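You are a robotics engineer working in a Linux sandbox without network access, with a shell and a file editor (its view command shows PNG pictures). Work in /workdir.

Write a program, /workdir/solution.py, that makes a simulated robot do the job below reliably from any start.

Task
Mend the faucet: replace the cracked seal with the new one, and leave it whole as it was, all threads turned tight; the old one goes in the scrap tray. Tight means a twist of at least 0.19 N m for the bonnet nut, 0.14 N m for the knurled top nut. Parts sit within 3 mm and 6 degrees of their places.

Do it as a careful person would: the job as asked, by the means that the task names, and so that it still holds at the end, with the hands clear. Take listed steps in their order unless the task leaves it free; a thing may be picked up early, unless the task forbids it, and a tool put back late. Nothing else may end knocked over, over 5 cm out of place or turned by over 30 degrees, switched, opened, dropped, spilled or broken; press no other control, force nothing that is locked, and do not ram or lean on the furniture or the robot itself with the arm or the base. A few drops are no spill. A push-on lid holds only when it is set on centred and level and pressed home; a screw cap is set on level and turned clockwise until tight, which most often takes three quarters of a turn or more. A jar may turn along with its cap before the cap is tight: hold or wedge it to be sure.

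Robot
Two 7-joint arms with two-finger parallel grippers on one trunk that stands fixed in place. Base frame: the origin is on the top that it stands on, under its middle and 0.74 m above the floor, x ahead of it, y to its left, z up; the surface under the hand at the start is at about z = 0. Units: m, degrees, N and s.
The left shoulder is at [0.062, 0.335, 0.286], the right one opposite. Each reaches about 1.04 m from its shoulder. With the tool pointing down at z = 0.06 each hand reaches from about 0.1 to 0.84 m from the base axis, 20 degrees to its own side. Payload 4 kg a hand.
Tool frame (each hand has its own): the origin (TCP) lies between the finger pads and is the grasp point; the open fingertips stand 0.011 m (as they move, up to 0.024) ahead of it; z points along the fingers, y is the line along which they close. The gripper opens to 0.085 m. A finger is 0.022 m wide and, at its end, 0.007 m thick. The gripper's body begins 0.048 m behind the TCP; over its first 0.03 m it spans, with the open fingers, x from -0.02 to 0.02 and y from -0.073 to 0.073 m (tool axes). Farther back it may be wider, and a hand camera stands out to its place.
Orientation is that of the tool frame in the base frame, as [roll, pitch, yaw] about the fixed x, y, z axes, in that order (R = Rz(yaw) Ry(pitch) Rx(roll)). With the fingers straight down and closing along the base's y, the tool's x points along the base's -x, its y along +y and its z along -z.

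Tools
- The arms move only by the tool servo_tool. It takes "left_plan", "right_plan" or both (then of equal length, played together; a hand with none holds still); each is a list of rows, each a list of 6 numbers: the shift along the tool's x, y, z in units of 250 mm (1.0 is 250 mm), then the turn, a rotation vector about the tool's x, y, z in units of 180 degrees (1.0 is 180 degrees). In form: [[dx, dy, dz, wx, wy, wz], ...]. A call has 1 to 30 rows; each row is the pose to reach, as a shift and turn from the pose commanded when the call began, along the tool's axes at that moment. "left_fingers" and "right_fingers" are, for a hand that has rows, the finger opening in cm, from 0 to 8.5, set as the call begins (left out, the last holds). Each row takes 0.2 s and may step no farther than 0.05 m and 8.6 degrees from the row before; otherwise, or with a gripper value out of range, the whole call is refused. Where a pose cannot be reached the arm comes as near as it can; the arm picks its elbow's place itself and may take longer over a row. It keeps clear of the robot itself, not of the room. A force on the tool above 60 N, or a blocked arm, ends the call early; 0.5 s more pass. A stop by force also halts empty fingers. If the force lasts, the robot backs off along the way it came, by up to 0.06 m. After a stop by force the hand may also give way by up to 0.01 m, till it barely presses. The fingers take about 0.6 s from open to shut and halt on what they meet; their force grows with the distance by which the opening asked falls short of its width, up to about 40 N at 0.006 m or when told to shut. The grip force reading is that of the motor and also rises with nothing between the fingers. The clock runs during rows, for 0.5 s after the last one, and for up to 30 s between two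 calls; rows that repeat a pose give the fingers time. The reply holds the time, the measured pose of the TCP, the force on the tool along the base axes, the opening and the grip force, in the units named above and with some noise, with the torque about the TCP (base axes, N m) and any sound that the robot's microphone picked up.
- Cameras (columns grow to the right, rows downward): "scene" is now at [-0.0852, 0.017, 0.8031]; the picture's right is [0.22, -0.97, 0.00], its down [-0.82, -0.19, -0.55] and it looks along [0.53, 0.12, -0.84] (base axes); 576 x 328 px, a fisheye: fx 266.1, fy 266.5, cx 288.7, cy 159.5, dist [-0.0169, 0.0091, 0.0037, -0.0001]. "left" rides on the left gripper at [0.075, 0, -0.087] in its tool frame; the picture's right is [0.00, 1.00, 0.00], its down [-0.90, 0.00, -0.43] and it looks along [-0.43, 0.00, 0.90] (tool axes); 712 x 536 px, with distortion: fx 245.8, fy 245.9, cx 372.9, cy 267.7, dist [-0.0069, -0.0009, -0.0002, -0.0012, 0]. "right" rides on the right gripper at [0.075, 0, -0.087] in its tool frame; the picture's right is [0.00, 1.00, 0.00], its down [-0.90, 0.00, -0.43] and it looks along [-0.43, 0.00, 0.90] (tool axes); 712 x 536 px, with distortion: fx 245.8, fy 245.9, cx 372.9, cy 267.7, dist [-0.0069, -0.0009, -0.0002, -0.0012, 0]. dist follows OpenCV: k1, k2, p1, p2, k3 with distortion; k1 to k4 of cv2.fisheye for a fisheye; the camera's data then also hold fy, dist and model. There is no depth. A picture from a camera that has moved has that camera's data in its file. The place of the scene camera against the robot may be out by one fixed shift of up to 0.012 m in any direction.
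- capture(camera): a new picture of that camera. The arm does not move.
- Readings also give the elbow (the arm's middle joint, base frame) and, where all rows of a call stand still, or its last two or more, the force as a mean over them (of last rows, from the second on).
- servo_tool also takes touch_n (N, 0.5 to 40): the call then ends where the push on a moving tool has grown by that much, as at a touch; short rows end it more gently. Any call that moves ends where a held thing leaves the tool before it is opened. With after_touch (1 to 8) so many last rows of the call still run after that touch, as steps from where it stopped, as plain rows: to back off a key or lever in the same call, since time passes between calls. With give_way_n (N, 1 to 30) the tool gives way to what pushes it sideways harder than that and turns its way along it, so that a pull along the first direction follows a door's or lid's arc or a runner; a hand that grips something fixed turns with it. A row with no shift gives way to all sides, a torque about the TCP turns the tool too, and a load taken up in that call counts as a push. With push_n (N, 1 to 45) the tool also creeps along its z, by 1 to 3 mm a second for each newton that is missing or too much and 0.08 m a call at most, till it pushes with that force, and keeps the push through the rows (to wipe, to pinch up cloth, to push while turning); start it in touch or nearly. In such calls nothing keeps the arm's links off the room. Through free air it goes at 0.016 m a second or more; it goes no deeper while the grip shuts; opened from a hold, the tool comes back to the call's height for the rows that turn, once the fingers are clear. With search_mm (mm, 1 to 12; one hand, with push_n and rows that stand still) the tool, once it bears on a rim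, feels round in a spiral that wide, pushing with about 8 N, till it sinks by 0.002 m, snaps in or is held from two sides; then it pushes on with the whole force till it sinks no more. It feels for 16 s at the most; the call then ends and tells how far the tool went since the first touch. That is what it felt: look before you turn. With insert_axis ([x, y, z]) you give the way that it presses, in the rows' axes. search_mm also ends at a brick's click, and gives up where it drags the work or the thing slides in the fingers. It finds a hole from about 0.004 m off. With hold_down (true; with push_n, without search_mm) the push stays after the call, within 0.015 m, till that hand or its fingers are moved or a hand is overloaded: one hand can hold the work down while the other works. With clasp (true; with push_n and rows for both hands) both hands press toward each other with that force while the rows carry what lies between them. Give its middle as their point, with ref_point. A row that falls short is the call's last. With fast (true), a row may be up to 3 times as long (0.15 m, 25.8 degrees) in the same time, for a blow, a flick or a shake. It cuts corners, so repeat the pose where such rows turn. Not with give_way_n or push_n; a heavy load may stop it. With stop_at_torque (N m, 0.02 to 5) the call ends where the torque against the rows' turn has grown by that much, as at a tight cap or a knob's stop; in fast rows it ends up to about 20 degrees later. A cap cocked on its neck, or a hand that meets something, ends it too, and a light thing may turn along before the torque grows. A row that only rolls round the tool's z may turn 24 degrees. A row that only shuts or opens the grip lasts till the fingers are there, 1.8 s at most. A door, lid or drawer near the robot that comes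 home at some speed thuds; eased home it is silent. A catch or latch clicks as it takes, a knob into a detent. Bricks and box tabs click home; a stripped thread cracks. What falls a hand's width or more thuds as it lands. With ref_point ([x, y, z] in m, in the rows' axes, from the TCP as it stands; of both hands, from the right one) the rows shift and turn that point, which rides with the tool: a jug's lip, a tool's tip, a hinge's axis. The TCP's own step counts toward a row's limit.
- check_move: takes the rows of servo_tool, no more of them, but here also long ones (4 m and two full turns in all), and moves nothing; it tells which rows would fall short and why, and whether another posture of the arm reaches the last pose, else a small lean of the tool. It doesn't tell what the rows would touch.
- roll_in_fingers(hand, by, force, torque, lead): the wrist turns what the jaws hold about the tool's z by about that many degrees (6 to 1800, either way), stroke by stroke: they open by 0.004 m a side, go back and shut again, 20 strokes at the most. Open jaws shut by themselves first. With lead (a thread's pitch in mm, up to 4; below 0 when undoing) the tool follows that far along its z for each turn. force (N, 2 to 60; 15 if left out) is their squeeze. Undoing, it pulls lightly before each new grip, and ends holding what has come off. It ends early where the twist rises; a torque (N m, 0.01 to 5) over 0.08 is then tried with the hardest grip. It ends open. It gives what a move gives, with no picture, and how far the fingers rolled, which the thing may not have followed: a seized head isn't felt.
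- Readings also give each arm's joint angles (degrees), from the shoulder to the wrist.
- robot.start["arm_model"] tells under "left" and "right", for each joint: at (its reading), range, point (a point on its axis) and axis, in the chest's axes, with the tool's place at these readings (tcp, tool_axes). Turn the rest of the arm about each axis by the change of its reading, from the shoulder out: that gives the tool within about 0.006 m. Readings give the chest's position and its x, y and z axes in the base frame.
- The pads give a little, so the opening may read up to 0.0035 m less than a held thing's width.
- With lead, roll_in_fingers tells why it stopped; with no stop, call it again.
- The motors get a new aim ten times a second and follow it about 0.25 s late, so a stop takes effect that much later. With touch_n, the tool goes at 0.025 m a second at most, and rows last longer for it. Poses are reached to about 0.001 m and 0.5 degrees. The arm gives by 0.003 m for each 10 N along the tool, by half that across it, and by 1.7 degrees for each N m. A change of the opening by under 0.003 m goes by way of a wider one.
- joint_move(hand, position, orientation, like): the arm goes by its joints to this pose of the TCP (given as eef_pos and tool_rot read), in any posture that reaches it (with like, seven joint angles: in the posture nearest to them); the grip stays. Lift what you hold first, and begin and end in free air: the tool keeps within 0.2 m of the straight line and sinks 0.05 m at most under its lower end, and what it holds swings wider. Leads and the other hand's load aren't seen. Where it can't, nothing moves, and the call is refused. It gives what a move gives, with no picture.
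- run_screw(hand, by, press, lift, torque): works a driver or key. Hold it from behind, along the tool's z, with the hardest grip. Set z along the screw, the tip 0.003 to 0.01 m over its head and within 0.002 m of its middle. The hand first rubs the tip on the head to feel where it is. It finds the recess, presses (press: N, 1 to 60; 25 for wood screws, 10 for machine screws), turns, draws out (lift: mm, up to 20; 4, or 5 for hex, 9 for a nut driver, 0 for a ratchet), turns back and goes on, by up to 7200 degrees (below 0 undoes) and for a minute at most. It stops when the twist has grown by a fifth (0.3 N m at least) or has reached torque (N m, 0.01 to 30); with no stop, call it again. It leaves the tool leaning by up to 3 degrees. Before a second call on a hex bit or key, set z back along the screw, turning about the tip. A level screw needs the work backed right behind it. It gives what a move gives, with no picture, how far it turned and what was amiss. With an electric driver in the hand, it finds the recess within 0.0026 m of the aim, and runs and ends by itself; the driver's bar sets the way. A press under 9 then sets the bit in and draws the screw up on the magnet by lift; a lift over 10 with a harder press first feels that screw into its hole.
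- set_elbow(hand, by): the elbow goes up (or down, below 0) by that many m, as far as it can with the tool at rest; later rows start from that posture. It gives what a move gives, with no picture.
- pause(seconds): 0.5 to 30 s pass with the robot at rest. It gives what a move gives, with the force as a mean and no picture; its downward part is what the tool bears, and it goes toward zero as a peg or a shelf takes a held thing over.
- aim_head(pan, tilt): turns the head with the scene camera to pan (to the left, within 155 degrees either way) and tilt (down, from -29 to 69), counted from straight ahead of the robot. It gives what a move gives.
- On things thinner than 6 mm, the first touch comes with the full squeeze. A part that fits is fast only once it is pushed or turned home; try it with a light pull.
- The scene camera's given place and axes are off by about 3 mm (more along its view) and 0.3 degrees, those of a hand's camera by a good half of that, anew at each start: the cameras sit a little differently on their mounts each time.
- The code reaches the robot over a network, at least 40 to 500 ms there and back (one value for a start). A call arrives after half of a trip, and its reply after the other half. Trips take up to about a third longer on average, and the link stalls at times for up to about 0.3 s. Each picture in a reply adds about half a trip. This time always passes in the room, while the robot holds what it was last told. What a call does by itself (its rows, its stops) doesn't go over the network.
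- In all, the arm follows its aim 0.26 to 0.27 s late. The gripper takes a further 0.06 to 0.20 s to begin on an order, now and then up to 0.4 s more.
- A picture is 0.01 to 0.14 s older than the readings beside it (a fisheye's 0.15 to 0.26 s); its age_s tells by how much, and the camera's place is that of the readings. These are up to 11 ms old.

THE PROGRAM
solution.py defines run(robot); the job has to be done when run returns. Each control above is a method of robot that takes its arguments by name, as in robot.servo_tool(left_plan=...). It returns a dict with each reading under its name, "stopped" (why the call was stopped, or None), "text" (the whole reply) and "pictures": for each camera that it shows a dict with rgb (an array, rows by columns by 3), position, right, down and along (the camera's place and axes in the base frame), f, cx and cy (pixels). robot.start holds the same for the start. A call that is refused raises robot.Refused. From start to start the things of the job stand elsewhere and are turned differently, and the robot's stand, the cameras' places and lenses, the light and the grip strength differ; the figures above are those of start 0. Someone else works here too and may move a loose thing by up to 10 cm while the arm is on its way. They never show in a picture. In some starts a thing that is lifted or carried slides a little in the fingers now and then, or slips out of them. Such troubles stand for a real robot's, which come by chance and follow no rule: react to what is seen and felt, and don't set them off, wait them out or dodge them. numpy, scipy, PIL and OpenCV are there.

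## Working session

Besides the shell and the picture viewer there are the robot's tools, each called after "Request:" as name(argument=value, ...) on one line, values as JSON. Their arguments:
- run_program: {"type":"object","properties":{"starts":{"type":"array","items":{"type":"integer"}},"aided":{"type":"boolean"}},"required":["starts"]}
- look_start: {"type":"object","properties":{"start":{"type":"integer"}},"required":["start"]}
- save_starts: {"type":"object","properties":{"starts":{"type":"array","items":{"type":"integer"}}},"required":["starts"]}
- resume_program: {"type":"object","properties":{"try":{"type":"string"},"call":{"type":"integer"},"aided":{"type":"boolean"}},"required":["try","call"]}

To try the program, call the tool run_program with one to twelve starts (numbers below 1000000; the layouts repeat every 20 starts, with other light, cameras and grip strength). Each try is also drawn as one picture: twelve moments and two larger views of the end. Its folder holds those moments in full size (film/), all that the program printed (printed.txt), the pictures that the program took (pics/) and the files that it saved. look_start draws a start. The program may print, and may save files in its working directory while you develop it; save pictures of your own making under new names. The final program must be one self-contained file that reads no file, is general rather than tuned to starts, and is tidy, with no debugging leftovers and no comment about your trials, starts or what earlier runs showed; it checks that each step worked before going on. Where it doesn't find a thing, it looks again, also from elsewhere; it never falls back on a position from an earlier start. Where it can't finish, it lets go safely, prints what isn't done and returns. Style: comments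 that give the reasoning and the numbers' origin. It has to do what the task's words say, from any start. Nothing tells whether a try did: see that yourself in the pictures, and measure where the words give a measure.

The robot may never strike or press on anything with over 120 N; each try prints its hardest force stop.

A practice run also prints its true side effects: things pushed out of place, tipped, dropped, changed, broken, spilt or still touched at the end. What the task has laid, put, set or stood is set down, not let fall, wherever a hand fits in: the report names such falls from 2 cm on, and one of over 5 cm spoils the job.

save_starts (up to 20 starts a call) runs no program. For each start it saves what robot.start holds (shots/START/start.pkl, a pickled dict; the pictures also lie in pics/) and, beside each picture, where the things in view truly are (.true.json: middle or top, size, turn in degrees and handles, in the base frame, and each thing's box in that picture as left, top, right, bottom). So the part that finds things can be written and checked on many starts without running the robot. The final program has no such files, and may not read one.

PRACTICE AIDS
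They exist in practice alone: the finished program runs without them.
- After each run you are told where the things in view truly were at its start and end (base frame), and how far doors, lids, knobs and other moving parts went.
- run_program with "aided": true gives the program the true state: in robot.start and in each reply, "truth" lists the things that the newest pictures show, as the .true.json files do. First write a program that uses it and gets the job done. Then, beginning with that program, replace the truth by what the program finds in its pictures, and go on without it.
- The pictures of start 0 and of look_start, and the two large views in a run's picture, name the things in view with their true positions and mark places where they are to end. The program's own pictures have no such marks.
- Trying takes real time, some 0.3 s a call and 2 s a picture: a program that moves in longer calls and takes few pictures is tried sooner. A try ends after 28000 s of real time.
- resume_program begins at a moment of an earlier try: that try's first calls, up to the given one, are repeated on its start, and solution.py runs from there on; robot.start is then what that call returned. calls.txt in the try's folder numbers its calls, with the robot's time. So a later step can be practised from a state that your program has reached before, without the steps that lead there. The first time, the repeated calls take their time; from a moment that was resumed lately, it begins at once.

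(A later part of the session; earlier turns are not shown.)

```bash
cd /workdir; cat src/d_job.py
```

```text
# ---------------------------------------------------------------- the job

STROKE = 376.0  # 16 rows of roll; half of it either way is within the wrist's range
FIRST_STROKE = 232.0  # a full call of rows that also shift


def search_pattern(reach):
    """Offsets (along the pads, across them) to try for a hole; the pads leave more doubt along them."""
    points = [(0.0014 * (i + j % 2 / 2), 0.0012 * j) for i in range(-8, 9) for j in range(-2, 3)]
    return sorted((p for p in points if abs(p[0]) <= reach), key=lambda p: np.hypot(p[0], 2.5 * p[1]))


@dataclass
class Hold:
    """A part in the hand: its foot in the tool frame, and the hand's tilt at which it is level."""
    part: Part
    foot: np.ndarray
    tilt: float
    width: float


class Job:
    def __init__(self, robot):
        self.robot = robot
        self.arm, self.idle_arm = Arm(robot, "left"), Arm(robot, "right")
        self.bench = Bench()
        self.eyes = Eyes(robot, self.arm, self.bench)
        self.hold = None

    # ------------------------------------------------------------ getting to know the place

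    def survey(self):
        arm, bench = self.arm, self.bench
        for hand in (self.idle_arm, arm):
            hand.rise(max(hand.aim[0][2], 0.40))
            side = np.sign(hand.shoulder[1])
            hand.travel(np.array([0.33, 0.33 * side, 0.42]), 90 - 45 * side)
        arm.wind(0)
        arm.lift_elbow()
        self.eyes.survey()
        self.feel_axis()

    def feel_axis(self):
        """Two grips on the top nut, a quarter turn apart: each pulls the hand onto the post's axis."""
        arm, bench, nut = self.arm, self.bench, self.bench.parts["top nut"]
        for yaw in (bench.heading + 270, bench.heading):
            grasp = grasp_point(nut, bench.place(0, 0, nut.seat), yaw, 0)
            arm.travel(grasp + 0.022 * UP, yaw, fingers=nut.opening)
            if arm.move(grasp, touch_n=5):
                raise Trouble("the hand does not get down beside the top nut")
            arm.grip(0)
            if abs(arm.width - 2 * nut.radius) > 0.003:
                raise Trouble("the top nut is not where the pictures show it")
            across = at_height(arm.rot[:, 1], 0)
            bench.axis = bench.axis + across * (across @ (arm.pos + 0.016 * arm.rot[:, 2] - bench.axis))
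            arm.grip(nut.opening)
            arm.rise(grasp[2] + 0.022)

    # ------------------------------------------------------------ holding and carrying

    def tcp_for(self, foot, yaw):
        return foot - pointing(yaw, self.hold.tilt) @ self.hold.foot

    def held_foot(self):
        return self.arm.pos + self.arm.rot @ self.hold.foot

    def shut_on(self, part, foot, tilt):
        """Shuts the fingers, and says whether their width is that of the part."""
        arm = self.arm
        arm.grip(0)
        expected = TUBE_WIDTH if part.name == "spout" else 2 * part.radius
        if abs(arm.width - expected) > 0.0035:
            return False
        self.hold = Hold(part, arm.rot.T @ (foot - arm.pos) * [1, 0, 1], tilt, arm.width)
        return True

    def let_go(self):
        self.arm.grip(0.04 if self.hold.part.name == "spout" else self.hold.part.narrow_opening)
        self.hold = None

    def check_hold(self):
        if self.arm.width < self.hold.width - 0.006:
            raise Dropped

    def carry(self, foot, yaw):
        """Takes the held part up and across to carrying height over `foot`."""
        if self.arm.aim[0][2] < CARRY - 0.005:
            self.arm.rise(CARRY)
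            self.check_hold()
        self.arm.travel(at_height(self.tcp_for(foot, yaw), CARRY), yaw, self.hold.tilt)
        self.check_hold()

    def lower(self, foot, yaw, step=0.045, **options):
        stop = self.arm.move(self.tcp_for(foot, yaw), pointing(yaw, self.hold.tilt), step, **options)
        self.check_hold()
        return stop

    def hand_gap(self, part, tcp, yaw, tilt):
        points = tcp + hand_points(part.narrow_opening if self.hold else part.opening) @ pointing(yaw, tilt).T
        return clearance(points, self.bench.obstacles(part, np.linalg.norm((tcp - self.bench.axis)[:2]) < 0.02))

    def choose_yaw(self, part, foot, tilt, yaws, least_gap=0.004):
        """The yaw, earliest in `yaws` among equals, at which the hand has room and the arm reaches."""
        gaps = [min(self.hand_gap(part, grasp_point(part, foot, yaw, tilt), yaw, tilt), 0.012) for yaw in yaws]
        for k in np.argsort(-np.round(gaps, 3), kind="stable"):
            tcp = grasp_point(part, foot, yaws[k], tilt)
            if gaps[k] < least_gap:
                break
            if self.arm.reaches(tcp, yaws[k], tilt, CARRY):
                return yaws[k]
        return None

    def yaws_near(self, yaw):
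        return [yaw + turn for turn in sorted(range(-165, 181, 15), key=abs)]

    # ------------------------------------------------------------ on the table

    def set_down(self, foot, yaw, floor=0.0):
        """Lowers the held part until it stands on what is under it, and lets go."""
        self.carry(foot, yaw)
        self.eyes.note("over spot", self.hold)
        self.lower(at_height(foot, floor + 0.022), yaw)
        self.eyes.note("near spot", self.hold)
        self.lower(at_height(foot, floor + 0.003), yaw, touch_n=5)
        self.lower(at_height(foot, floor - 0.004), yaw, 0.0015, touch_n=3)
        stood = self.held_foot()
        self.let_go()
        return stood

    def park(self, tilts=(0,)):
        """Stands the held part on a free spot, over which the hand can also come with `tilts`."""
        part, tilt = self.hold.part, self.hold.tilt
        yaws = self.yaws_near(yaw_of(self.arm.aim[1]))
        for spot in self.bench.free_spots(part, self.arm.shoulder)[:120:2]:
            fitting = [yaw for yaw in yaws if part.name != "lever" or self.lever_fits(spot, yaw + 180)]
            yaw = self.choose_yaw(part, spot, tilt, fitting, 0.012)
            if yaw is None or any(self.choose_yaw(part, spot, t, yaws, 0.012) is None for t in tilts if t != tilt):
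                continue
            part.spot, part.heading = at_height(self.set_down(spot, yaw), 0), yaw + 180
            self.arm.rise(self.arm.aim[0][2] + 0.05)
            self.eyes.note("parked", None, part)
            self.arm.rise(CARRY)
            return
        raise Trouble(f"no free spot for the {part.name}")

    def lever_fits(self, spot, heading):
        tip = spot + 0.06 * rot_z(heading)[:, 0]
        return clearance(tip[None], self.bench.obstacles() + self.bench.kept_free()) > 0.02

    def choose_grasp(self, part, tilt, yaws):
        """(yaw, tilt) for a part on the table. Where the tilt that is wanted has no room or reach,
        another one serves to move the part to a better spot first."""
        upright = np.allclose(self.arm.drawn_in(at_height(part.spot, CARRY)), at_height(part.spot, CARRY))
        for used, gap in ((tilt, 0.004), (0, 0.004), (-25, 0.004), (-FAR_LEAN, 0.004), (0, -0.004)):
            yaw = self.choose_yaw(part, part.spot, used, yaws, gap) if upright or used < 0 else None
            if yaw is not None:
                return yaw, used
        raise Trouble(f"the hand has no room at the {part.name}")

    def pick(self, part, tilt, next_yaw):
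        """Takes a part from the table, wherever it lies now."""
        arm = self.arm
        for _ in range(6):
            if part.spot is None:
                self.eyes.search(part)
            yaws = [part.heading + 180] if part.name == "lever" else self.yaws_near(next_yaw)
            yaw, used = self.choose_grasp(part, tilt, yaws)
            arm.travel(at_height(part.spot, CARRY), yaw, min(used, 0), fingers=part.opening)
            self.eyes.note("high over", None, part)
            arm.rise(0.085)
            expected = part.spot
            if not self.eyes.locate(part) or np.linalg.norm(part.spot - expected) > 0.008:
                arm.rise(CARRY)
                continue
            yaw = part.heading + 180 if part.name == "lever" else yaw
            grasp = grasp_point(part, part.spot, yaw, used)
            arm.move(grasp + (part.height + 0.006) * UP, pointing(yaw, used), rest=2)
            self.eyes.note("just over", None, part)
            if arm.move(grasp, touch_n=5) and arm.pos[2] > grasp[2] + 0.003 or not self.shut_on(part, part.spot, used):
                arm.grip(part.opening)
                arm.rise(CARRY)
                continue
            part.spot = None
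            self.eyes.note("gripped", self.hold)
            arm.rise(grasp[2] + 0.04)
            self.check_hold()
            self.eyes.note("lifted", self.hold)
            if used == tilt:
                return
            self.park((0, tilt))
        raise Trouble(f"the {part.name} could not be picked up")

    # ------------------------------------------------------------ on the faucet

    def work_yaw(self, part):
        """The lever is gripped by its flats; a leaning hand comes from the side away from the lever."""
        if part.name == "lever":
            return self.bench.heading - 90
        if not part.tilt:
            return self.bench.heading + 90
        foot, yaws = self.bench.place(0, 0, part.seat), self.yaws_near(self.bench.heading + 90)[:7]
        yaw = self.choose_yaw(part, foot, part.tilt, yaws, 0.0)
        if yaw is None:
            raise Trouble(f"the hand has no room to lean at the post")
        return yaw

    def reach_for(self, part, yaw):
        """Grips a part where it sits on the faucet."""
        arm, foot = self.arm, self.bench.place(0, 0, part.seat)
        grasp = grasp_point(part, foot, yaw, part.tilt)
        arm.travel(at_height(grasp, CARRY), yaw, part.tilt, fingers=part.opening)
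        self.eyes.note("before", None, part)
        arm.move(grasp + (part.height + 0.004) * UP, rest=2)
        if arm.move(grasp, touch_n=5) and arm.pos[2] > grasp[2] + 0.003:
            raise Trouble(f"the hand does not get down beside the {part.name}")
        if not self.shut_on(part, foot, part.tilt):
            raise Trouble(f"the {part.name} is not in its place")
        self.eyes.note("gripped on", self.hold)

    def draw_off(self, yaw):
        """Lifts the held part off the post, slowly while the post still guides it."""
        part = self.hold.part
        if self.lower(self.bench.place(0, 0, part.entry + 0.006), yaw, touch_n=15):
            raise Trouble(f"the {part.name} does not come off")
        self.arm.rise(CARRY)
        self.check_hold()
        self.eyes.note("drawn off", self.hold)

    def take_off(self, part):
        yaw = self.work_yaw(part)
        self.reach_for(part, yaw)
        self.draw_off(yaw)

    def slide_on(self, yaw, depth, touch=6.0):
        """Lowers the held part onto the post until its foot is at `depth`.
        Where it stands on a rim, it is lifted a little and tried again close by."""
        arm, part = self.arm, self.hold.part
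        self.eyes.note("over post", self.hold)
        self.lower(self.bench.place(0, 0, 0.134), yaw, rest=2)
        self.eyes.note("at tip", self.hold)
        self.lower(self.bench.place(0, 0, part.entry + 0.005), yaw, touch_n=touch)
        self.eyes.note("at entry", self.hold)
        for along, across in search_pattern(0.006):
            aim = self.bench.axis + rot_z(yaw) @ [along, across, 0]
            self.lower(at_height(aim, self.held_foot()[2] + (0.003 if along or across else 0)), yaw)
            inside = max(depth - 0.002, part.entry - 0.006)
            self.lower(at_height(aim, inside), yaw, 0.00025 * touch, touch_n=touch)
            self.eyes.log(f"tap {part.name} {along:.4f} {across:.4f} foot {self.held_foot().round(4)}")
            if self.held_foot()[2] < max(depth + 0.0015, part.entry - 0.003):
                break
        else:
            raise Trouble(f"the {part.name} does not go onto the post")
        stalls = 0
        while self.held_foot()[2] > depth + 0.0012 and stalls < 3:
            # The post has pulled the hand into line; following it keeps the part from binding.
            foot = self.held_foot()
            if foot[2] > depth + 0.006:
                self.lower(at_height(foot, depth + 0.004), yaw, touch_n=touch * (1.5 + stalls / 2))
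            else:
                self.lower(at_height(foot, depth - 0.003), yaw, 0.0015, touch_n=touch * (1 + stalls / 2))
            stalls = stalls + 1 if self.held_foot()[2] > foot[2] - 0.0005 else 0
            self.eyes.log(f"slide {part.name} foot {self.held_foot().round(4)}")
        self.eyes.note("seated", self.hold)
        if self.held_foot()[2] > depth + 0.004:
            raise Trouble(f"the {part.name} does not slide down to its seat")

    def put_on(self, part, bias=0.0):
        yaw = self.work_yaw(part) + bias
        self.pick(part, part.tilt, yaw)
        self.carry(self.bench.axis, yaw)
        self.slide_on(yaw, part.seat)
        self.let_go()
        self.arm.rise(CARRY)
        self.eyes.note("after", None, part)

    # ------------------------------------------------------------ threads

    def on_axis(self, part, foot_z):
        return grasp_point(part, self.bench.place(0, 0, foot_z), 0, 0)

    def roll_back(self, part, foot_z, angle):
        """Opens a little, and rolls the hand round the nut for the next stroke."""
        poses = [self.arm.aim] + straight(self.arm.aim, self.on_axis(part, foot_z))
        self.arm.play(poses + rolled(poses[-1], angle), 2 * part.radius + 0.011, rest=0)

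    def pull_meets_thread(self):
        """A 4 mm lift: the arm's give turns that into 8 N or more while the thread holds."""
        arm = self.arm
        start = arm.pos
        arm.move(at_height(arm.aim[0], start[2] + 0.004), rest=3, bound=True)
        self.eyes.log(f"pull dz {arm.pos[2] - start[2]:.4f} F {arm.force}")
        return arm.force[2] < -4.0

    def unscrew(self, part):
        arm, foot_z = self.arm, part.seat
        arm.travel(at_height(self.bench.axis, CARRY), yaw_of(arm.aim[1]), fingers=part.opening)
        arm.wind(STROKE / 2)
        self.reach_for(part, yaw_of(arm.aim[1]))
        rise = part.pitch * STROKE / 360
        for stroke in range(1, 13):
            # The hand pulls a little, by what the nut will rise in this stroke.
            pulled = self.on_axis(part, foot_z + rise)
            arm.play([arm.aim] + [(pulled, R) for _, R in [arm.aim] + rolled(arm.aim, -STROKE)], 0, bound=True)
            foot_z = min(foot_z + rise, part.seat + THREAD_TURNS * part.pitch)
            if stroke * STROKE > (THREAD_TURNS - 0.5) * 360 and not self.pull_meets_thread():
                self.check_hold()
                self.draw_off(yaw_of(arm.aim[1]))
                return
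            self.roll_back(part, foot_z, STROKE)
        raise Trouble(f"the {part.name} does not come loose")

    def screw_on(self, part):
        arm, start_z = self.arm, part.seat + THREAD_TURNS * part.pitch
        self.pick(part, 0, yaw_of(arm.aim[1]))
        self.carry(self.bench.axis, yaw_of(arm.aim[1]))
        arm.wind(-STROKE / 2)
        self.slide_on(yaw_of(arm.aim[1]), start_z + 0.0005, touch=4.0)
        # The nut may sit off the hand's axis, so the first stroke goes round the post's.
        centre = self.bench.axis
        pressed, R = at_height(arm.pos, arm.pos[2] - 0.0015), arm.aim[1]
        first = [(centre + rot_z(-a) @ (pressed - centre), rot_z(-a) @ R) for a in np.arange(0, FIRST_STROKE + 1, 8.0)]
        stop = arm.play(first, rest=0, bound=True, stop_at_torque=0.11)
        self.eyes.log(f"first stroke {stop}")
        if stop or not self.pull_meets_thread():
            raise Trouble(f"the {part.name} does not take its thread")
        turned = FIRST_STROKE
        for stroke in range(8):
            foot_z = max(start_z - part.pitch * turned / 360, part.seat)
            self.roll_back(part, foot_z, -min(turned, STROKE))
            pressed = self.on_axis(part, foot_z - part.pitch)
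            poses = [arm.aim] * 2 + [(pressed, R) for _, R in [arm.aim] + rolled(arm.aim, STROKE)]
            stop = arm.play(poses, 0, rest=0, bound=True, stop_at_torque=0.11)
            self.eyes.log(f"stroke {stroke} {stop}")
            if stop:
                self.tighten(part)
                break
            turned += STROKE
        else:
            raise Trouble(f"the {part.name} does not get tight")
        self.let_go()
        arm.rise(CARRY)
        self.eyes.note("after", None, part)

    def tighten(self, part):
        """Turns on in steps of 4 degrees, reading the twist at rest after each."""
        arm, twists = self.arm, []
        for _ in range(25):
            if arm.winding() > 200:
                self.roll_back(part, part.seat, -120)
                arm.grip(0)
            arm.play(rolled(arm.aim, 4), rest=3, bound=True)
            twists.append(arm.torque[2])
            self.eyes.log(f"twist {twists[-1]}")
            if twists[-1] > part.twist + 0.08 or len(twists) > 1 and np.mean(twists[-2:]) > part.twist:
                return
        if np.mean(twists[-5:]) < 1.2 * part.least_twist:
            raise Trouble(f"the {part.name} does not get tight")

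    # ------------------------------------------------------------ the spout

    def tube_grasp(self, on_peg, grip):
        """(TCP, yaw, tilt) for a grip on the tube, and the hub's foot."""
        bench, (turn, tilt) = self.bench, grip
        heading = bench.heading + SPOUT_PARKED * on_peg
        if on_peg:
            # The pads' ends go as far past the tube as the table lets them.
            foot, sag, depth = bench.place(PEG) + rot_z(heading) @ FOOT_ON_PEG, SAG_ON_PEG, 0.0115
        else:
            foot, sag, depth = bench.place(0, 0, bench.parts["spout"].seat + 0.0005), SAG_ON_POST, 0.016
        tube = foot + rot_z(heading) @ rot_y(sag) @ TUBE_GRIP
        yaw, tilt = heading + turn, tilt + (sag if turn else -sag)
        return (tube - pointing(yaw, tilt)[:, 2] * (tip_ahead(TUBE_WIDTH) - depth), yaw, tilt), foot

    def choose_tube_grip(self):
        """Best, the hand leans over the tube, with the camera right above the hub. Close to the
        shoulder the arm cannot fold that far, and the hand stands the other way round."""
        for grip in ((0, -25), (180, -10), (180, 0)):
            if all(self.arm.reaches(*self.tube_grasp(on_peg, grip)[0], CARRY) for on_peg in (False, True)):
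                return grip
        raise Trouble("the spout is out of reach")

    def grip_tube(self):
        arm, spout = self.arm, self.bench.parts["spout"]
        (grasp, yaw, tilt), hub = self.tube_grasp(self.bench.spout_on_peg, self.tube_grip)
        arm.travel(at_height(grasp, CARRY), yaw, tilt, fingers=0.04)
        self.eyes.note("before", None, spout)
        arm.move(grasp + 0.03 * UP, rest=2)
        self.eyes.note("just over", None, spout)
        if arm.move(grasp, touch_n=5) and arm.pos[2] > grasp[2] + 0.003:
            raise Trouble("the hand does not get down beside the spout")
        if not self.shut_on(spout, hub, self.tube_grip[1]):
            raise Trouble("the spout is not in its place")
        self.eyes.note("gripped", self.hold)

    def spout_to_peg(self):
        bench, spout = self.bench, self.bench.parts["spout"]
        self.tube_grip = self.choose_tube_grip()
        self.grip_tube()
        self.draw_off(bench.heading + self.tube_grip[0])
        yaw = bench.heading + self.tube_grip[0] + SPOUT_PARKED
        self.carry(bench.place(PEG), yaw)
        self.eyes.note("over peg", self.hold)
        self.lower(bench.place(PEG, 0, PEG_TOP + 0.008), yaw)
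        self.lower(bench.place(PEG, 0, BOARD_TOP + 0.003), yaw, touch_n=3)
        self.lower(bench.place(PEG, 0, BOARD_TOP - 0.002), yaw, 0.001, touch_n=3)
        if self.held_foot()[2] > BOARD_TOP + 0.006:
            raise Trouble("the spout does not go onto its peg")
        self.let_go()
        bench.spout_on_peg = True
        self.arm.rise(CARRY)
        self.eyes.note("after", None, spout)

    def spout_to_post(self):
        bench, spout = self.bench, self.bench.parts["spout"]
        self.grip_tube()
        self.arm.rise(self.arm.aim[0][2] + 0.045, step=0.01)
        bench.spout_on_peg = False
        self.eyes.note("lifted", self.hold)
        yaw = bench.heading + self.tube_grip[0] + 2
        self.carry(bench.axis, yaw)
        self.slide_on(yaw, spout.seat, touch=3.5)
        self.let_go()
        self.arm.rise(CARRY)
        self.eyes.note("after", None, spout)

    # ------------------------------------------------------------ the old seal

    def tray_pose(self, seal, tilt):
        """A spot in the tray and a yaw at which the hand gets there; the tray's middle if it can."""
        bench = self.bench
        outward = bearing(bench.tray - self.arm.shoulder)
        nearer = rot_z(bench.tray_heading + 90 * round(wrap(outward + 180 - bench.tray_heading) / 90))[:, 0]
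        for shift in (0, 0.012, 0.02):
            spot = at_height(bench.tray + shift * nearer, TRAY_FLOOR)
            yaw = self.choose_yaw(seal, spot, tilt, self.yaws_near(yaw_of(self.arm.aim[1])))
            if yaw is not None:
                return spot, yaw
        return None

    def scrap(self):
        seal = self.bench.parts["old seal"]
        goal = self.tray_pose(seal, self.hold.tilt)
        if goal is None:
            # A far tray is reached with the camera on top, so the seal is gripped anew.
            self.park((0, -FAR_LEAN))
            self.pick(seal, -FAR_LEAN, bearing(self.bench.tray - self.arm.shoulder) + 180)
            self.arm.rise(CARRY)
            goal = self.tray_pose(seal, self.hold.tilt)
        if goal is None:
            raise Trouble("the tray is out of reach")
        self.set_down(*goal, TRAY_FLOOR)
        self.arm.rise(CARRY)
        self.eyes.note("after", None, seal)
        back = at_height(self.bench.axis, CARRY)
        self.arm.travel(back, yaw_of(self.arm.aim[1]))

    # ------------------------------------------------------------ all of it

    def mend(self):
        parts = self.bench.parts
        self.survey()
        for name in ("top nut", "lever", "dome", "bonnet", "ring"):
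            (self.unscrew if parts[name].pitch else self.take_off)(parts[name])
            self.park()
        self.spout_to_peg()
        self.take_off(parts["old seal"])
        self.scrap()
        self.put_on(parts["new seal"])
        self.spout_to_post()
        self.put_on(parts["ring"])
        self.screw_on(parts["bonnet"])
        self.put_on(parts["dome"])
        self.put_on(parts["lever"], bias=2)
        self.screw_on(parts["top nut"])
        self.arm.travel(self.bench.place(0, -0.1, 0.28), yaw_of(self.arm.aim[1]), fingers=0.085)
        self.eyes.note("end", None)
```

```bash
cd /workdir; cat old/src_016/c_truth.py; cat old/src_016/e_aided.py; echo ------; cat dev/fake.py; cat dev/fk.sh; echo -----; cat dev/vt.py; echo ----; cat dev/data.py; cat dev/lg.sh; cat dev/kin.py; ls runs
```

```text
import pickle, sys, traceback, time
NAMES={'top nut':'knurled top nut','lever':'faucet lever','dome':'dome trim','bonnet nut':'bonnet nut','glide ring':'glide ring','spout':'swivel spout','cracked seal':'cracked seal','new seal':'new seal'}
class Eyes:
    def __init__(s, robot, arm, bench):
        s.robot,s.arm,s.bench=robot,arm,bench; s.n=0; s.T={}
    def log(s,text):
        a=s.arm
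        with open('log.txt','a') as f: f.write(f"c{CALLS[0]} t={LAST[0].get('time_s')} {text} | p={a.pos.round(4).tolist()} F={a.force.tolist()} T={a.torque.tolist()} w={a.width} J7={a.last_joint} el={LAST[0].get('left_elbow',[0,0,0])[2]}\n")
    def note(s,tag,hold,part=None,cam='left'):
        r=s.robot.capture(camera=cam); c=dict(r['pictures'][cam]); a=s.arm
        c['rgb']=cv2.imencode('.png',c['rgb'])[1].tobytes()
        T={}
        for t in r.get('truth') or []: T.setdefault(t['name'],{}).update(t)
        s.T.update(T); part=hold.part if hold else part
        d=dict(tag=tag,cam=c,truth=r.get('truth'),p=a.pos,R=a.rot,w=a.width,F=a.force,part=part.name if part else None,foot=hold.foot if hold else None,tilt=hold.tilt if hold else None,call=CALLS[0],axis=s.bench.axis,spot=part.spot if part else None)
        with open('data.pks','ab') as f: pickle.dump(d,f)
        txt=''
        if part and NAMES[part.name] in T:
            t=T[NAMES[part.name]]; txt=f"true {t['centre']} yaw {t['yaw']} tilt {t['tilt']}"
            if hold:
                Rl=a.rot@pointing(0,hold.tilt).T
                off={'lever':[-0.03,0,0.0085],'spout':[0.069*(1 if hold.tilt<-15 else -1),0,0.036]}.get(part.name,[0,0,part.height/2])
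                txt+=f" inhand {(1000*Rl.T@(np.array(t['centre'])-(a.pos+a.rot@hold.foot+Rl@off))).round(1).tolist()}"
        s.log(f"PIC {tag} {part.name if part else ''} {txt}")
        return T
    def survey(s):
        b,a=s.bench,s.arm
        s.arm.note(s.robot.aim_head(pan=0,tilt=64))
        T=s.note('scene',None,cam='scene')
        b.axis=at_height(T['knurled top nut']['centre'],0); b.heading=T['knurled top nut']['yaw']
        b.tray=at_height(T['scrap tray']['top'],0); b.tray_heading=T['scrap tray']['yaw']
        b.parts['new seal'].spot=at_height(T['new seal']['centre'],0)
        b.outline=np.array([b.place(x,y)[:2] for x,y in ((-0.42,-0.28),(0.5,-0.28),(0.5,0.5),(-0.42,0.5))],np.float32)
        b.others=[(0,0,0.07,1),(0.06,0.33,0.07,1),(0.06,-0.33,0.07,1)]
        a.travel(b.place(0,0,0.29),b.heading+90); s.note('high',None)
        for k in (45,135,225,315):
            a.travel(b.place(0,0,0.18),b.heading+k,rest=2); s.note(f'v{k}',None)
        l=s.T['faucet leaflet']
        for x in np.arange(-0.2,0.201,0.02):
            for y in np.arange(-0.0865,0.09,0.02):
                p=np.array(l['centre'])+rot_z(l['yaw'])@[x,y,0]
                b.others.append((p[0],p[1],0.012,min(0.27,0.02+2*(y+0.0965))))
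    def take(s,part,T,snap):
        if NAMES[part.name] not in T: return False
        t=T[NAMES[part.name]]; p=at_height(t['centre'],0)
        if part.name=='lever':
            h=t['yaw']+90; p=p-0.03*rot_z(h)[:,0]
            if abs(wrap(h-part.heading))>1.5: part.heading=h
        if part.spot is None or np.linalg.norm(p-part.spot)>snap:
            s.log(f'MOVED {part.name} {part.spot} -> {p}'); part.spot=p
        return True
    def locate(s,part):
        if s.take(part,s.note('locate',None,part),0.0015): return True
        part.spot=None; return False
    def search(s,part):
        if not s.take(part,s.note('search',None,part,cam='scene'),0) and not s.take(part,s.note('search',None,part),0): raise Trouble('not found '+part.name)
CALLS=[0]; LAST=[{}]
class Counting:
    def __init__(s,robot): s.r=robot; s.start=robot.start; s.Refused=robot.Refused
    def __getattr__(s,name):
        def f(**kw):
            r=getattr(s.r,name)(**kw); CALLS[0]+=1
            if 'time_s' in r and 'left_eef_pos' in r: LAST[0]=r
            extra=[l for l in r['text'].split('\n') if not l.startswith(('time_s','left_','right_','chest','head pan','left joints allow','right joints allow','stops so')) and 'as much as was asked' not in l and l.strip()]
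            if extra and name!='capture':
                with open('log.txt','a') as g: g.write(f'c{CALLS[0]} !! {name} '+' | '.join(extra)[:400]+'\n')
            return r
        return f

def run(robot):
    job=Job(Counting(robot))
    try: job.mend(); print('DONE')
    except Exception as e:
        job.eyes.log('EXC '+traceback.format_exc()); print('FAILED',repr(e))
        for k in range(2): job.eyes.note('fail',job.hold); job.arm.note(robot.pause(seconds=1))
        job.eyes.note('fail',None,cam='scene')
------
import sys,os,json,glob,pickle,time
os.environ['OMP_NUM_THREADS']='1'
S='/workdir/src/'
exec(''.join(open(S+f).read() for f in ('a_core.py','b_plan.py','c_truth.py','d_job.py')))
os.makedirs('/tmp/fk',exist_ok=True); os.chdir('/tmp/fk')
FAUCET={6:[0.6,0.11]}
class Fake:
    class Refused(Exception): pass
    def __init__(s,n):
        s.start=pickle.load(open(f'/workdir/shots/{n}/start.pkl','rb')); s.r={k:v for k,v in s.start.items() if k!='pictures'}
        s.th={}
        for f in glob.glob(f'/workdir/shots/{n}/pics/*.true.json'):
            for t in json.load(open(f))['things']: s.th.setdefault(t['name'],{}).update(t)
        if n==2: s.th['scrap tray']=dict(name='scrap tray',top=[0.16,-0.22,0.004],yaw=90); s.th['faucet leaflet']=dict(name='faucet leaflet',centre=[-0.216,0.085,0.133],yaw=77)
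        if n==6: s.th['knurled top nut']=dict(name='knurled top nut',centre=[0.6,0.11,0.129],yaw=-180,tilt=0); s.th['faucet leaflet']=dict(name='faucet leaflet',centre=[0.6,-0.2,0.133],yaw=180)
        s.pose={h:(np.array(s.r[h+'_eef_pos']),pointing(0)) for h in ('left','right')}; s.sh={'left':np.array([0.062,0.335,0.286]),'right':np.array([0.062,-0.335,0.286])}
        s.t=0; s.worst=180; s.low=9; s.short=[]
    def reply(s,stop=None): return {**s.r,'stopped':stop,'text':'','time_s':round(s.t,1)}
    def servo_tool(s,**k):
        h='left' if 'left_plan' in k else 'right'; rows=np.array(k[h+'_plan']); p0,R0=s.pose[h]; assert 1<=len(rows)<=30
        ps=[(p0+R0@r[:3]*0.25,R0@expm(r[3:]*np.pi)) for r in rows]; prev=(p0,R0); stop=None
        fn=sys._getframe(1); names=[]
        while fn: names.append(fn.f_code.co_name); fr=fn; loc=fn.f_locals if fn.f_code.co_name in('shut_on','feel_axis','screw_on','unscrew') else None; names.append(loc); fn=fn.f_back
        L=lambda n: names[names.index(n)+1]
        for p,R in ps:
            w=np.degrees(logm(prev[1].T@R)); d=np.linalg.norm(p-prev[0])
            assert d<=0.05 and (np.linalg.norm(w)<=8.6 or (np.hypot(w[0],w[1])<1e-3 and d<1e-5 and abs(w[2])<=24)),(d,w,[n for n in names if isinstance(n,str)])
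            s.t+=max(0.2,d/0.025 if 'touch_n' in k else 0); prev=(p,R)
            q=s.r[h+'_joint angles']=list(s.r[h+'_joint angles']); sg=np.sign(s.sh[h][1]); q[6]+=wrap(sg*(180-yaw_of(R)+bearing(p-s.sh[h]))-q[6]); sp=np.linalg.norm(p-0.31*R[:,2]-s.sh[h])
            if abs(q[6])>215 or not 0.25<sp<0.725: s.short.append((h,[n for n in names if isinstance(n,str)][2:6],0,round(q[6]),round(sp,3)))
            if 'stop_at_torque' in k and L('screw_on').get('stroke')==5: stop='torque'; break
        s.t+=0.7; s.pose[h]=prev
        s.r[h+'_eef_pos']=prev[0].tolist(); s.r[h+'_tool_rot']=Rotation.from_matrix(prev[1]).as_euler('xyz',degrees=True).tolist()
        f=k.get(h+'_fingers')
        if f: s.r[h+'_width']=f/100
        if f==0:
            s.r[h+'_width']=0.024 if 'feel_axis' in names else (TUBE_WIDTH if L('shut_on')['part'].name=='spout' else 2*L('shut_on')['part'].radius) if 'shut_on' in names else 2*job.hold.part.radius
        s.r[h+'_wrist_force']=[0,0,-9 if 'pull_meets_thread' in names and 'screw_on' in names else 0]; s.r[h+'_torque']=[0,0,0.4]
        if 'set_down' in names and f: print('   set',job.hold.part.name,(rot_z(-job.bench.heading)@(job.held_foot()-job.bench.axis)).round(3)[:2],'yaw',round(yaw_of(prev[1])),'tilt',job.hold.tilt,end=';')
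        return s.reply(stop)
    def aim_head(s,**k): return s.reply()
    def set_elbow(s,**k): return s.reply()
    def check_move(s,**k):
        assert len(k['left_plan'])<=30; s.low+=1; return {'text':'ok'}
    def capture(s,camera): return {'pictures':{camera:{'rgb':np.zeros((2,2,3),np.uint8)}},'truth':list(s.th.values()),'text':''}
Eyes.locate=lambda s,part: True
Eyes.log=lambda s,t: None
for n in map(int,sys.argv[1:]):
    t0=time.time(); f=Fake(n); job=Job(f); print(n,end=' ')
    try: job.mend(); res='ok'
    except Trouble as e: res=repr(e)
    seen=[]; [seen.append(x) for x in f.short if x[:3] not in [y[:3] for y in seen]]
    print('\n  ->',res,'sim',round(f.t),'cpu',round(time.time()-t0),'checks',f.low-9,seen[:6])
cd /workdir/dev; (python3 fake.py 0 1 2 3 4 5 6 7 8 9 > /tmp/f1.txt 2>&1 & python3 fake.py 10 11 12 13 14 15 16 17 18 19 > /tmp/f2.txt 2>&1; wait); cat /tmp/f1.txt /tmp/f2.txt | sed 's/   set //g; s/ tilt 0.0//g; s/ tilt 0//g; s/ yaw / /g; s/  */ /g; s/np.float64//g; s/top nut.*cracked seal \(.*cracked\)/\1/; s/top nut.*cracked/cracked/' | cut -c1-330
-----
import sys,os,time,pickle; sys.path.insert(0,'/workdir/dev')
from data import load, sheet
import glob
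exec(open('/workdir/src/a_core.py').read()); exec(open('/workdir/src/v_see.py').read())
N={'top nut':'knurled top nut','lever':'faucet lever','dome':'dome trim','bonnet nut':'bonnet nut','glide ring':'glide ring','spout':'swivel spout','cracked seal':'cracked seal','new seal':'new seal'}
RUNS=sorted(os.path.basename(p) for p in glob.glob('/workdir/runs/01[56]_*'))
def pic(d,mount=np.zeros(3),around=None):
    p=Picture(d['cam'],mount); p.rgb=d['cam']['rgb']
    if not p.fisheye:
        for pts in hand_outlines(d['w']): p.hide(d['p']+pts@d['R'].T)
    p.weigh_colours(grid(at_height(d['p'] if around is None else around,0),0.25,0.005)); return p
def draw(p,shape,foot,Q,h=60,size=300,at=None,im=None):
    eye=Q.T@(p.position-foot); f=[n@eye>(n*shape.points).sum(1) for n in (shape.one,shape.other)]
    v=(f[0]!=f[1])|(f[0]&shape.sharp); uv=p.project(foot+shape.points@Q.T); c=uv.mean(0) if at is None else at
    if im is None: im=cv2.resize(cv2.getRectSubPix(p.rgb,(2*h,2*h),tuple(map(float,c))),(size,size),interpolation=cv2.INTER_CUBIC)
    for q,o in zip(uv[v],(f[0]!=f[1])[v]):
        x,y=((q-c+h)*size/(2*h)-0.5); cv2.circle(im,(int(round(x)),int(round(y))),1,(0,255,255) if o else (255,0,255),-1)
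    return im
def ring(o,i,h): return lathe([(i,0),(o,0),(o,h),(i,h),(i,0),(o,0)])
SH={'top nut':Shape('dark',lathe([(0,0),(11.8,0),(11.8,17),(0,17)])),'new seal':Shape('red',ring(24,18.5,10)),'cracked seal':Shape('dark',ring(24,18.5,10)),'glide ring':Shape('light',ring(23.5,18.5,11)),
'dome':Shape('light',lathe([(0,0),(23.5,0),(23.5,10),(18.5,17),(8,17),(8,14)])),'bonnet nut':Shape('yellow',lathe([(0,0),(25,0),(25,20),(16.5,20),(16.5,28),(8,28),(8,25)])),
'lever':Shape('light',lathe([(0,0),(14.5,0),(14.5,15),(12.5,17),(0,17)]),lathe([(7.3,17.001),(6.3,17),(6.3,14)],4),block(61,11,7)+[0.0445,0,0.008])}

import itertools
def corners(*box): return np.array(list(itertools.product(*box)))
def hand_outlines(w):
    h=w/2; tip=tip_ahead(w)
    pad=np.vstack([corners((-0.012,0.012),(h,h+0.009),(tip-0.04,tip+0.001)),corners((-0.012,0.012),(h+0.022,),(tip-0.022,))])
    link=np.vstack([corners((-0.02,0.02),(h-0.002,h+0.026),(tip-0.038,)),corners((-0.02,0.02),(0.005,0.07),(-0.065,))])
    palm=corners((-0.025,0.025),(-0.045,0.045),(-0.065,-0.049))
    return [palm]+[x*[1,s,1] for x in (pad,link) for s in (1,-1)]

PATH=[(24,20),(36,20.5),(48,23),(60,29.5),(85,43.5),(112,59),(124,62),(136,59),(146,48),(150,34),(150,24)]
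SH['spout']=Shape('light',ring(24,18.7,34),pipe(PATH,9.3))
def true_pose(d):
    t=d['T'].get(N[d['part']])
    if not t: return None
    c=np.array(t['centre']); name=d['part']
    if name=='lever': Q=rot_z(t['yaw']+90); return c-Q@[0.03,0,0.0085],Q
    if name=='spout': Q=rot_z(t['yaw'])@rot_y(t['tilt']); return c-Q@[0.0685,0,0.0365],Q
    return c-[0,0,t['size'][2]/2],np.eye(3)
----
import pickle, cv2, numpy as np, glob, os
from PIL import Image, ImageDraw
def load(run,want=None):
    p=f'/workdir/runs/{run}/data.pk'
    if os.path.exists(p+'l'): D=pickle.load(open(p+'l','rb'))
    else:
        D=[]; f=open(p+'s','rb')
        while True:
            try: D.append(pickle.load(f))
            except EOFError: break
    D=[d for d in D if want is None or want(d)]
    for d in D:
        c=d['cam']; c['rgb']=cv2.imdecode(np.frombuffer(c['rgb'],np.uint8),1); d['run']=run
        for k in ('position','right','down','along','dist'): c[k]=np.array(c[k],float)
        d['T']={}
        for t in d.get('truth') or []: d['T'].setdefault(t['name'],{}).update(t)
    return D
def sheet(ims,cols,labels=None,out='/workdir/pics/m.png'):
    w=max(i.shape[1] for i in ims); h=max(i.shape[0] for i in ims)
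    S=Image.new('RGB',(w*cols,h*((len(ims)+cols-1)//cols)))
    for k,a in enumerate(ims):
        a=Image.fromarray(np.ascontiguousarray(a))
        if labels: ImageDraw.Draw(a).text((3,3),str(labels[k]),fill=(255,255,0))
        S.paste(a,((k%cols)*w,(k//cols)*h))
    S.save(out)
#!/bin/bash
# lg.sh run pattern [n]
grep -E "$2" /workdir/runs/$1/log.txt | sed 's/ J7=.*//; s/left hand//; s/  */ /g' | cut -c1-${4:-210} | tail -${3:-40}
class Kin:
    def __init__(s, start, side):
        m = start['arm_model'][side]
        C = np.array(start['chest axes'], float).T; o = np.array(start['chest position'], float)
        s.q0 = np.radians(m['at']); s.lim = np.radians(m['range'])
        s.pt = np.array(m['point'])@C.T+o; s.ax = np.array(m['axis'])@C.T
        s.ax /= np.linalg.norm(s.ax,axis=1)[:,None]
        s.tcp = C@m['tcp']+o; s.R = Rot.from_matrix(C@np.array(m['tool_axes']).T).as_matrix()
    def fk(s, q):
        R, t = np.eye(3), np.zeros(3); pts=[]; axs=[]
        Q = Rot.from_rotvec(s.ax*(q-s.q0)[:,None]).as_matrix()
        for i in range(7):
            pts.append(R@s.pt[i]+t); axs.append(R@s.ax[i])
            t = t+R@(s.pt[i]-Q[i]@s.pt[i]); R = R@Q[i]
        return R@s.tcp+t, R@s.R, np.array(pts), np.array(axs)
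    def follow(s, q, poses):
        q = np.array(q, float); out=[]
        for p,R in poses:
            for it in range(8):
                pp,RR,pts,axs = s.fk(q)
                e = np.r_[p-pp, 0.3*Rot.from_matrix(R@RR.T).as_rotvec()]
                if np.linalg.norm(e)<1e-3: break
                J = np.vstack([np.cross(axs, pp-pts).T, 0.3*axs.T])
                q += J.T@np.linalg.solve(J@J.T+1e-4*np.eye(6), e)
            out.append(q.copy())
        return np.array(out), np.linalg.norm(e)
def yawtilt(R):
    y = R[:,1]; yaw = np.degrees(np.arctan2(-y[0], y[1]))
    z = Rz(-yaw)@R[:,2]
    return yaw, np.degrees(np.arctan2(z[0], -z[2]))
def go(s, p, yaw, tilt=0, fingers=None, hold=0, **kw):
    y0,t0 = yawtilt(s.Rc); d=(yaw-y0+180)%360-180
    best=None
    for dd in (d, d-360*np.sign(d+1e-9)):
        n = max(1,int(np.ceil(max(np.linalg.norm(p-s.pc)/0.04, np.hypot(dd,tilt-t0)/8.0))))
        ps=[(s.pc+(np.array(p)-s.pc)*k/n, down(y0+dd*k/n, t0+(tilt-t0)*k/n)) for k in range(1,n+1)]
        qs,e = s.kin.follow(np.radians(s.J), ps)
        c=abs(qs[-1,6])
        if best is None or c<best[0]-0.35: best=(c,ps)
    ps=best[1]
    return s.run(ps+[ps[-1]]*hold, fingers, **kw)
Arm.go=go
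def arms(robot):
    st={'r':robot.start}
    s0 = robot.start if 'arm_model' in robot.start else pickle.load(open('/workdir/shots/0/start.pkl','rb'))
    out=[]
    for side in ('left','right'):
        a=Arm(robot,side,st); a.kin=Kin(s0,side); out.append(a)
    print('arm_model' in robot.start)
    return st,*out
def put(L, xy, z, f, top=0.19):
    L.move([*L.pc[:2],top]); L.move([*xy,top]); L.move([*xy,z+0.006])
    L.move([*xy,z-0.006], touch_n=3, step=0.004); L.log('put')
    L.grip(f); L.move([*xy,top])
def tip(w): return 0.011+np.sqrt(0.0571**2-(w/2-0.005)**2)-0.0431
def corner(yaw,tilt,w):
    """TCP minus lowest pad corner"""
    R=down(yaw,tilt)
    return -(R@np.array([0.011 if tilt>0 else 0,0,tip(w)]))
002_start0
003_start0
004_start0
005_start0
006_start0
007_start0
008_start0
009_start0
010_start0
011_start0
012_start1
012_start12
012_start13
012_start14
012_start16
012_start17
012_start19
012_start2
012_start3
012_start4
012_start5
012_start9
013_start9
014_start0
015_start20
015_start21
015_start22
015_start23
015_start24
015_start25
015_start29
015_start33
015_start35
015_start36
015_start37
015_start39
016_start22
016_start26
016_start27
016_start28
016_start30
016_start31
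016_start32
016_start34
016_start35
016_start38
016_start42
016_start43
```

```bash
cd /workdir; ls /tmp/*.py 2>/dev/null | head -50; cat shots/0/pics/000_scene.true.json | head -150; ls runs/016_* | head -40
```

```text
/tmp/col.py
/tmp/dbg.py
/tmp/v1.py
/tmp/v2.py
/tmp/v3.py
/tmp/v4.py
/tmp/v5.py
/tmp/v6.py
/tmp/v7.py
/tmp/v8.py
/tmp/v9.py
{"time_s": 0.0, "things": [{"name": "new seal", "centre": [0.381, 0.265, 0.005], "size": [0.048, 0.048, 0.01], "yaw": 137.0, "tilt": 0, "foot_top_z": [0.0, 0.01], "box": [239, 156, 253, 169]}, {"name": "swivel spout", "centre": [0.431, 0.06, 0.055], "size": [0.185, 0.049, 0.073], "yaw": -180.0, "tilt": 1, "foot_top_z": [0.017, 0.092], "box": [298, 137, 316, 178]}, {"name": "glide ring", "centre": [0.499, 0.06, 0.059], "size": [0.047, 0.047, 0.011], "yaw": -180.0, "tilt": 1, "foot_top_z": [0.053, 0.065]}, {"name": "dome trim", "centre": [0.5, 0.06, 0.094], "size": [0.048, 0.048, 0.017], "yaw": -180.0, "tilt": 0, "foot_top_z": [0.086, 0.103], "box": [303, 127, 317, 138]}, {"name": "faucet lever", "centre": [0.5, 0.03, 0.111], "size": [0.023, 0.084, 0.017], "yaw": -180.0, "tilt": 1, "foot_top_z": [0.102, 0.12], "box": [305, 126, 331, 134]}, {"name": "bonnet nut", "centre": [0.5, 0.06, 0.079], "size": [0.05, 0.05, 0.028], "yaw": -180.0, "tilt": 0, "foot_top_z": [0.064, 0.093], "box": [302, 134, 317, 141]}, {"name": "knurled top nut", "centre": [0.5, 0.06, 0.129], "size": [0.024, 0.024, 0.017], "yaw": -180.0, "tilt": 0, "foot_top_z": [0.12, 0.137], "box": [307, 121, 314, 129]}, {"name": "cracked seal", "centre": [0.5, 0.06, 0.014], "size": [0.048, 0.048, 0.01], "yaw": -180.0, "tilt": 1, "foot_top_z": [0.009, 0.02]}, {"name": "scrap tray", "top": [0.77, 0.06, 0.004], "size": [0.11, 0.09], "yaw": -180.0}, {"name": "faucet leaflet", "centre":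 [0.591, -0.294, 0.133], "size": [0.42, 0.193, 0.265], "yaw": -161.0, "tilt": 0, "foot_top_z": [0.0, 0.265], "box": [360, 56, 463, 197]}]}runs/016_start22:
calls.txt
data.pks
film
film.png
log.txt
pics
printed.txt
solution.py

runs/016_start26:
calls.txt
data.pks
film
film.png
log.txt
pics
printed.txt
solution.py

runs/016_start27:
calls.txt
data.pks
film
film.png
log.txt
pics
printed.txt
solution.py

runs/016_start28:
calls.txt
data.pks
film
film.png
log.txt
pics
printed.txt
solution.py
```

```bash
cd /tmp; for f in v4.py v5.py v6.py v7.py v8.py v9.py; do echo "=== $f"; cat $f; done
```

```text
=== v4.py
exec(open('/workdir/dev/vt.py').read())
M=pickle.load(open('/tmp/mounts.pk','rb'))
def ring(o,i,h): return lathe([(i,0),(o,0),(o,h),(i,h),(i,0),(o,0)])
def mk(name,v):
    if name=='top nut': return Shape('dark',lathe([(0,0),(v[0],0),(v[0],v[1]),(0,v[1])]))
    if name=='new seal': return Shape('red',ring(*v))
    if name=='cracked seal': return Shape('dark',ring(*v))
    if name=='glide ring': return Shape('light',ring(*v))
    if name=='dome': return Shape('light',lathe([(0,0),(v[0],0),(v[0],v[1]),(v[2],v[3]),(v[4],v[3]),(v[4],v[3]-3)]))
    if name=='bonnet nut': return Shape('yellow',lathe([(0,0),(v[0],0),(v[0],v[1]),(v[2],v[1]),(v[2],v[3]),(v[4],v[3]),(v[4],v[3]-3)]))
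    if name=='lever': return Shape('light',lathe([(0,0),(v[0],0),(v[0],v[1]),(0,v[1])]),lathe([(v[2],v[1]+1e-3),(v[2]-1,v[1]),(v[2]-1,v[1]-3)],4),block(v[3]-14,v[4],v[5])+[(v[3]+14)/2000,0,v[6]/1000])
V={'top nut':[12,17],'new seal':[24,18.5,10],'cracked seal':[24,18.5,10],'glide ring':[23.5,18,11],'dome':[24,11,18.5,17,8],'bonnet nut':[25,20,16,28,8],'lever':[14.5,17,7.3,72,11,7,8]}
S={k:[] for k in V}
for run in RUNS:
    for d in load(run,lambda d:d['tag'] in('locate','just over') and d['part'] in V):
        t=d['T'].get(N[d['part']])
        if not t or len(S[d['part']])>=12 or (d['tag']=='just over' and d['part']=='cracked seal'): continue
        f=at_height(t['centre'],0); Q=np.eye(3)
        if d['part']=='lever': Q=rot_z(t['yaw']+90); f=f-0.03*Q[:,0]
        S[d['part']].append([pic(d,M[run]),f,Q,f.copy()])
ims=[]
for name,v in V.items():
    v=np.array(v,float)
    for it in range(2):
        sh=mk(name,v)
        for s in S[name]: _,s[1],s[2]=sh.fit([s[0]],s[1],s[2],[0.001,0.001,0,0,0,1.5*(name=='lever')],(1.5,1,1,1,1))
        def tot(v):
            sh=mk(name,v); return np.mean([sh.score([s[0]],s[1][None],s[2][None],1)[0] for s in S[name]])
        for k in range(len(v)):
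            c=[v+np.eye(len(v))[k]*e for e in (0,-2,-1,-0.5,0.5,1,2)]; v=c[int(np.argmax([tot(x) for x in c]))]
    print(name,len(S[name]),V[name],'->',v,round(tot(v),2),'err',np.round([1000*np.linalg.norm(s[1]-s[3]) for s in S[name]],1))
    sh=mk(name,v)
    for s in S[name][:3]: ims.append(draw(s[0],sh,s[1],s[2],50 if name!='lever' else 90,330))
sheet(ims,6)
=== v5.py
exec(open('/workdir/dev/vt.py').read())
M=pickle.load(open('/tmp/mounts.pk','rb'))
E={}
for run in RUNS:
    for d in load(run,lambda d:d['tag'] in('locate','parked','high over') and d['part'] in SH):
        t=d['T'].get(N[d['part']])
        if not t: continue
        f=at_height(t['centre'],0); Q=np.eye(3); lev=d['part']=='lever'
        if lev: Q=rot_z(t['yaw']+90); f=f-0.03*Q[:,0]
        p=pic(d,M[run]); p.usable[:]=1; s,g,q=SH[d['part']].fit([p],f,Q,[0.002,0.002,0,0,0,2*lev],(2.5,1.5,1,1,1,1))
        e=1000*rot_z(yaw_of(d['R'])).T@(g-f)
        E.setdefault((d['part'],d['tag']=='high over'),[]).append([e[0],e[1],wrap(bearing(q[:,0])-bearing(Q[:,0])),s])
for k,v in sorted(E.items()):
    v=np.array(v); print(k,len(v),'mean',v.mean(0).round(2),'sd',v.std(0).round(2),'max',abs(v[:,:3]).max(0).round(1),'min score',v[:,3].min().round(2))
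=== v6.py
exec(open('/workdir/dev/vt.py').read())
M=pickle.load(open('/tmp/mounts.pk','rb'))
run='016_start43'
D=load(run,lambda d:(d['tag'],d['part']) in(('v45',None),('locate','dome'),('over post','new seal'),('over post','spout'),('over post','lever'),('before','spout')))
ims=[]
for d in D[:6]:
    p=pic(d,M[run]); im=p.rgb.copy(); im[...,2]=np.where(p.usable<0.5,im[...,2]//2+110,im[...,2]); ims.append(im[120:])
sheet(ims,2)
=== v7.py
exec(open('/workdir/dev/vt.py').read())
M=pickle.load(open('/tmp/mounts.pk','rb'))
E={}; bad=[]
for run in RUNS[int(sys.argv[1])::2]:
    ref=None
    for d in load(run,lambda d:d['tag'] in('over post','drawn off','at tip','gripped','gripped on','lifted','near spot') and d['part'] in SH):
        tp=true_pose(d)
        if tp is None: continue
        f0=d['p']+d['R']@d['foot']; L=d['R']@pointing(0,d['tilt']).T
        Q=L@rot_z(180) if d['part']=='lever' or (d['part']=='spout' and d['tilt']>-15) else L
        p=Picture(d['cam'],M[run]); p.rgb=d['cam']['rgb']
        for pts in hand_outlines(d['w']): p.hide(d['p']+pts@d['R'].T)
        p.weigh_colours(grid(at_height(d['p'],0),0.25,0.005))
        dz=np.arange(-0.016,0.0061,0.0005); F=f0+np.outer(dz,UP)
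        sc=SH[d['part']].score([p],F,np.array([Q]*len(F)),2.5); e=1000*dz[sc.argmax()]
        et=1000*L.T@(tp[0]-f0)
        if d['tag'].startswith('gripped'): ref=e; continue
        if abs(et).max()<2.5: E.setdefault(d['part'],[]).append([e,e-ref,sc.max()])
        elif d['tag'] in('at tip','near spot','drawn off') : print(run,d['tag'],d['part'],'seen',e.round(1),(e-ref).round(1),'true',et.round(1),round(sc.max(),2))
for k,v in sorted(E.items()):
    v=np.array(v); print(k,len(v),'min',np.min(v,0).round(2),'max',v.max(0).round(2),'sd',v.std(0).round(2))
=== v8.py
exec(open('/workdir/dev/vt.py').read())
ims=[];lb=[]
seen=set()
for run in RUNS:
    k=int(run.split('start')[1])%20
    if k in seen: continue
    seen.add(k)
    d=load(run,lambda d:d['tag']=='scene')[0]
    p=Picture(d['cam']); p.weigh_colours(grid(np.array([0.45,0,0]),0.3,0.01))
    G=grid(np.array([0.5,0,0]),0.75,0.006)
    rgb=p.at(d['cam']['rgb'],G); c=p.at(p.colour,G)
    bare=(np.hypot(c[...,0],c[...,1])<0.085)&(p.at(p.usable,G)>0.99)&(c[...,2]<0.45)
    m=ndimage.binary_opening(bare,iterations=3); lab,n=ndimage.label(m); big=lab==np.bincount(lab[m]).argmax()
    hull=cv2.convexHull(np.argwhere(big)[:,::-1].astype(np.int32))
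    im=rgb.copy(); im[bare]=im[bare]*0.5+[0,0,120]; cv2.polylines(im,[hull],True,(255,255,0))
    ims.append(np.rot90(im[::-1],1)); lb.append(run[-2:])
sheet(ims,5,lb)
=== v9.py
exec(open('/workdir/dev/vt.py').read())
M=pickle.load(open('/tmp/mounts.pk','rb'))
S=[]
for run in RUNS[::4]:
    for d in load(run,lambda d:d['tag'] in('v45','v135','v225','v315') or (d['tag']=='before' and d['part'] in ('glide ring',))):
        t=d['T']['swivel spout'] if 'swivel spout' in d['T'] else None
        if not t: continue
        ax=at_height(d['axis'],0.0192); Q=rot_z(t['yaw'])@rot_y(1.3)
        S.append((pic(d,M[run]),ax,Q))
path=np.array(PATH,float)
def tot(path,r=9.3):
    sh=Shape('light',pipe(path,r)); return np.mean([sh.score([p],f[None],Q[None],1.5)[0] for p,f,Q in S])
print(len(S),tot(path))
for it in range(3):
    for k in range(len(path)):
        t=unit(np.gradient(path,axis=0))[k]; n=np.array([-t[1],t[0]]); c=[]
        for e in (0,-2,-1,-0.5,0.5,1,2):
            q=path.copy(); q[k]+=e*n; c.append(q)
        path=c[int(np.argmax([tot(x) for x in c]))]
    print(path.round(1).tolist(),tot(path))
print([round(tot(path,r),3) for r in (8,8.5,9,9.5,10)])
sh=Shape('light',pipe(path,9))
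sheet([draw(p,sh,f,Q,110,440) for p,f,Q in S[:6]],3)
```

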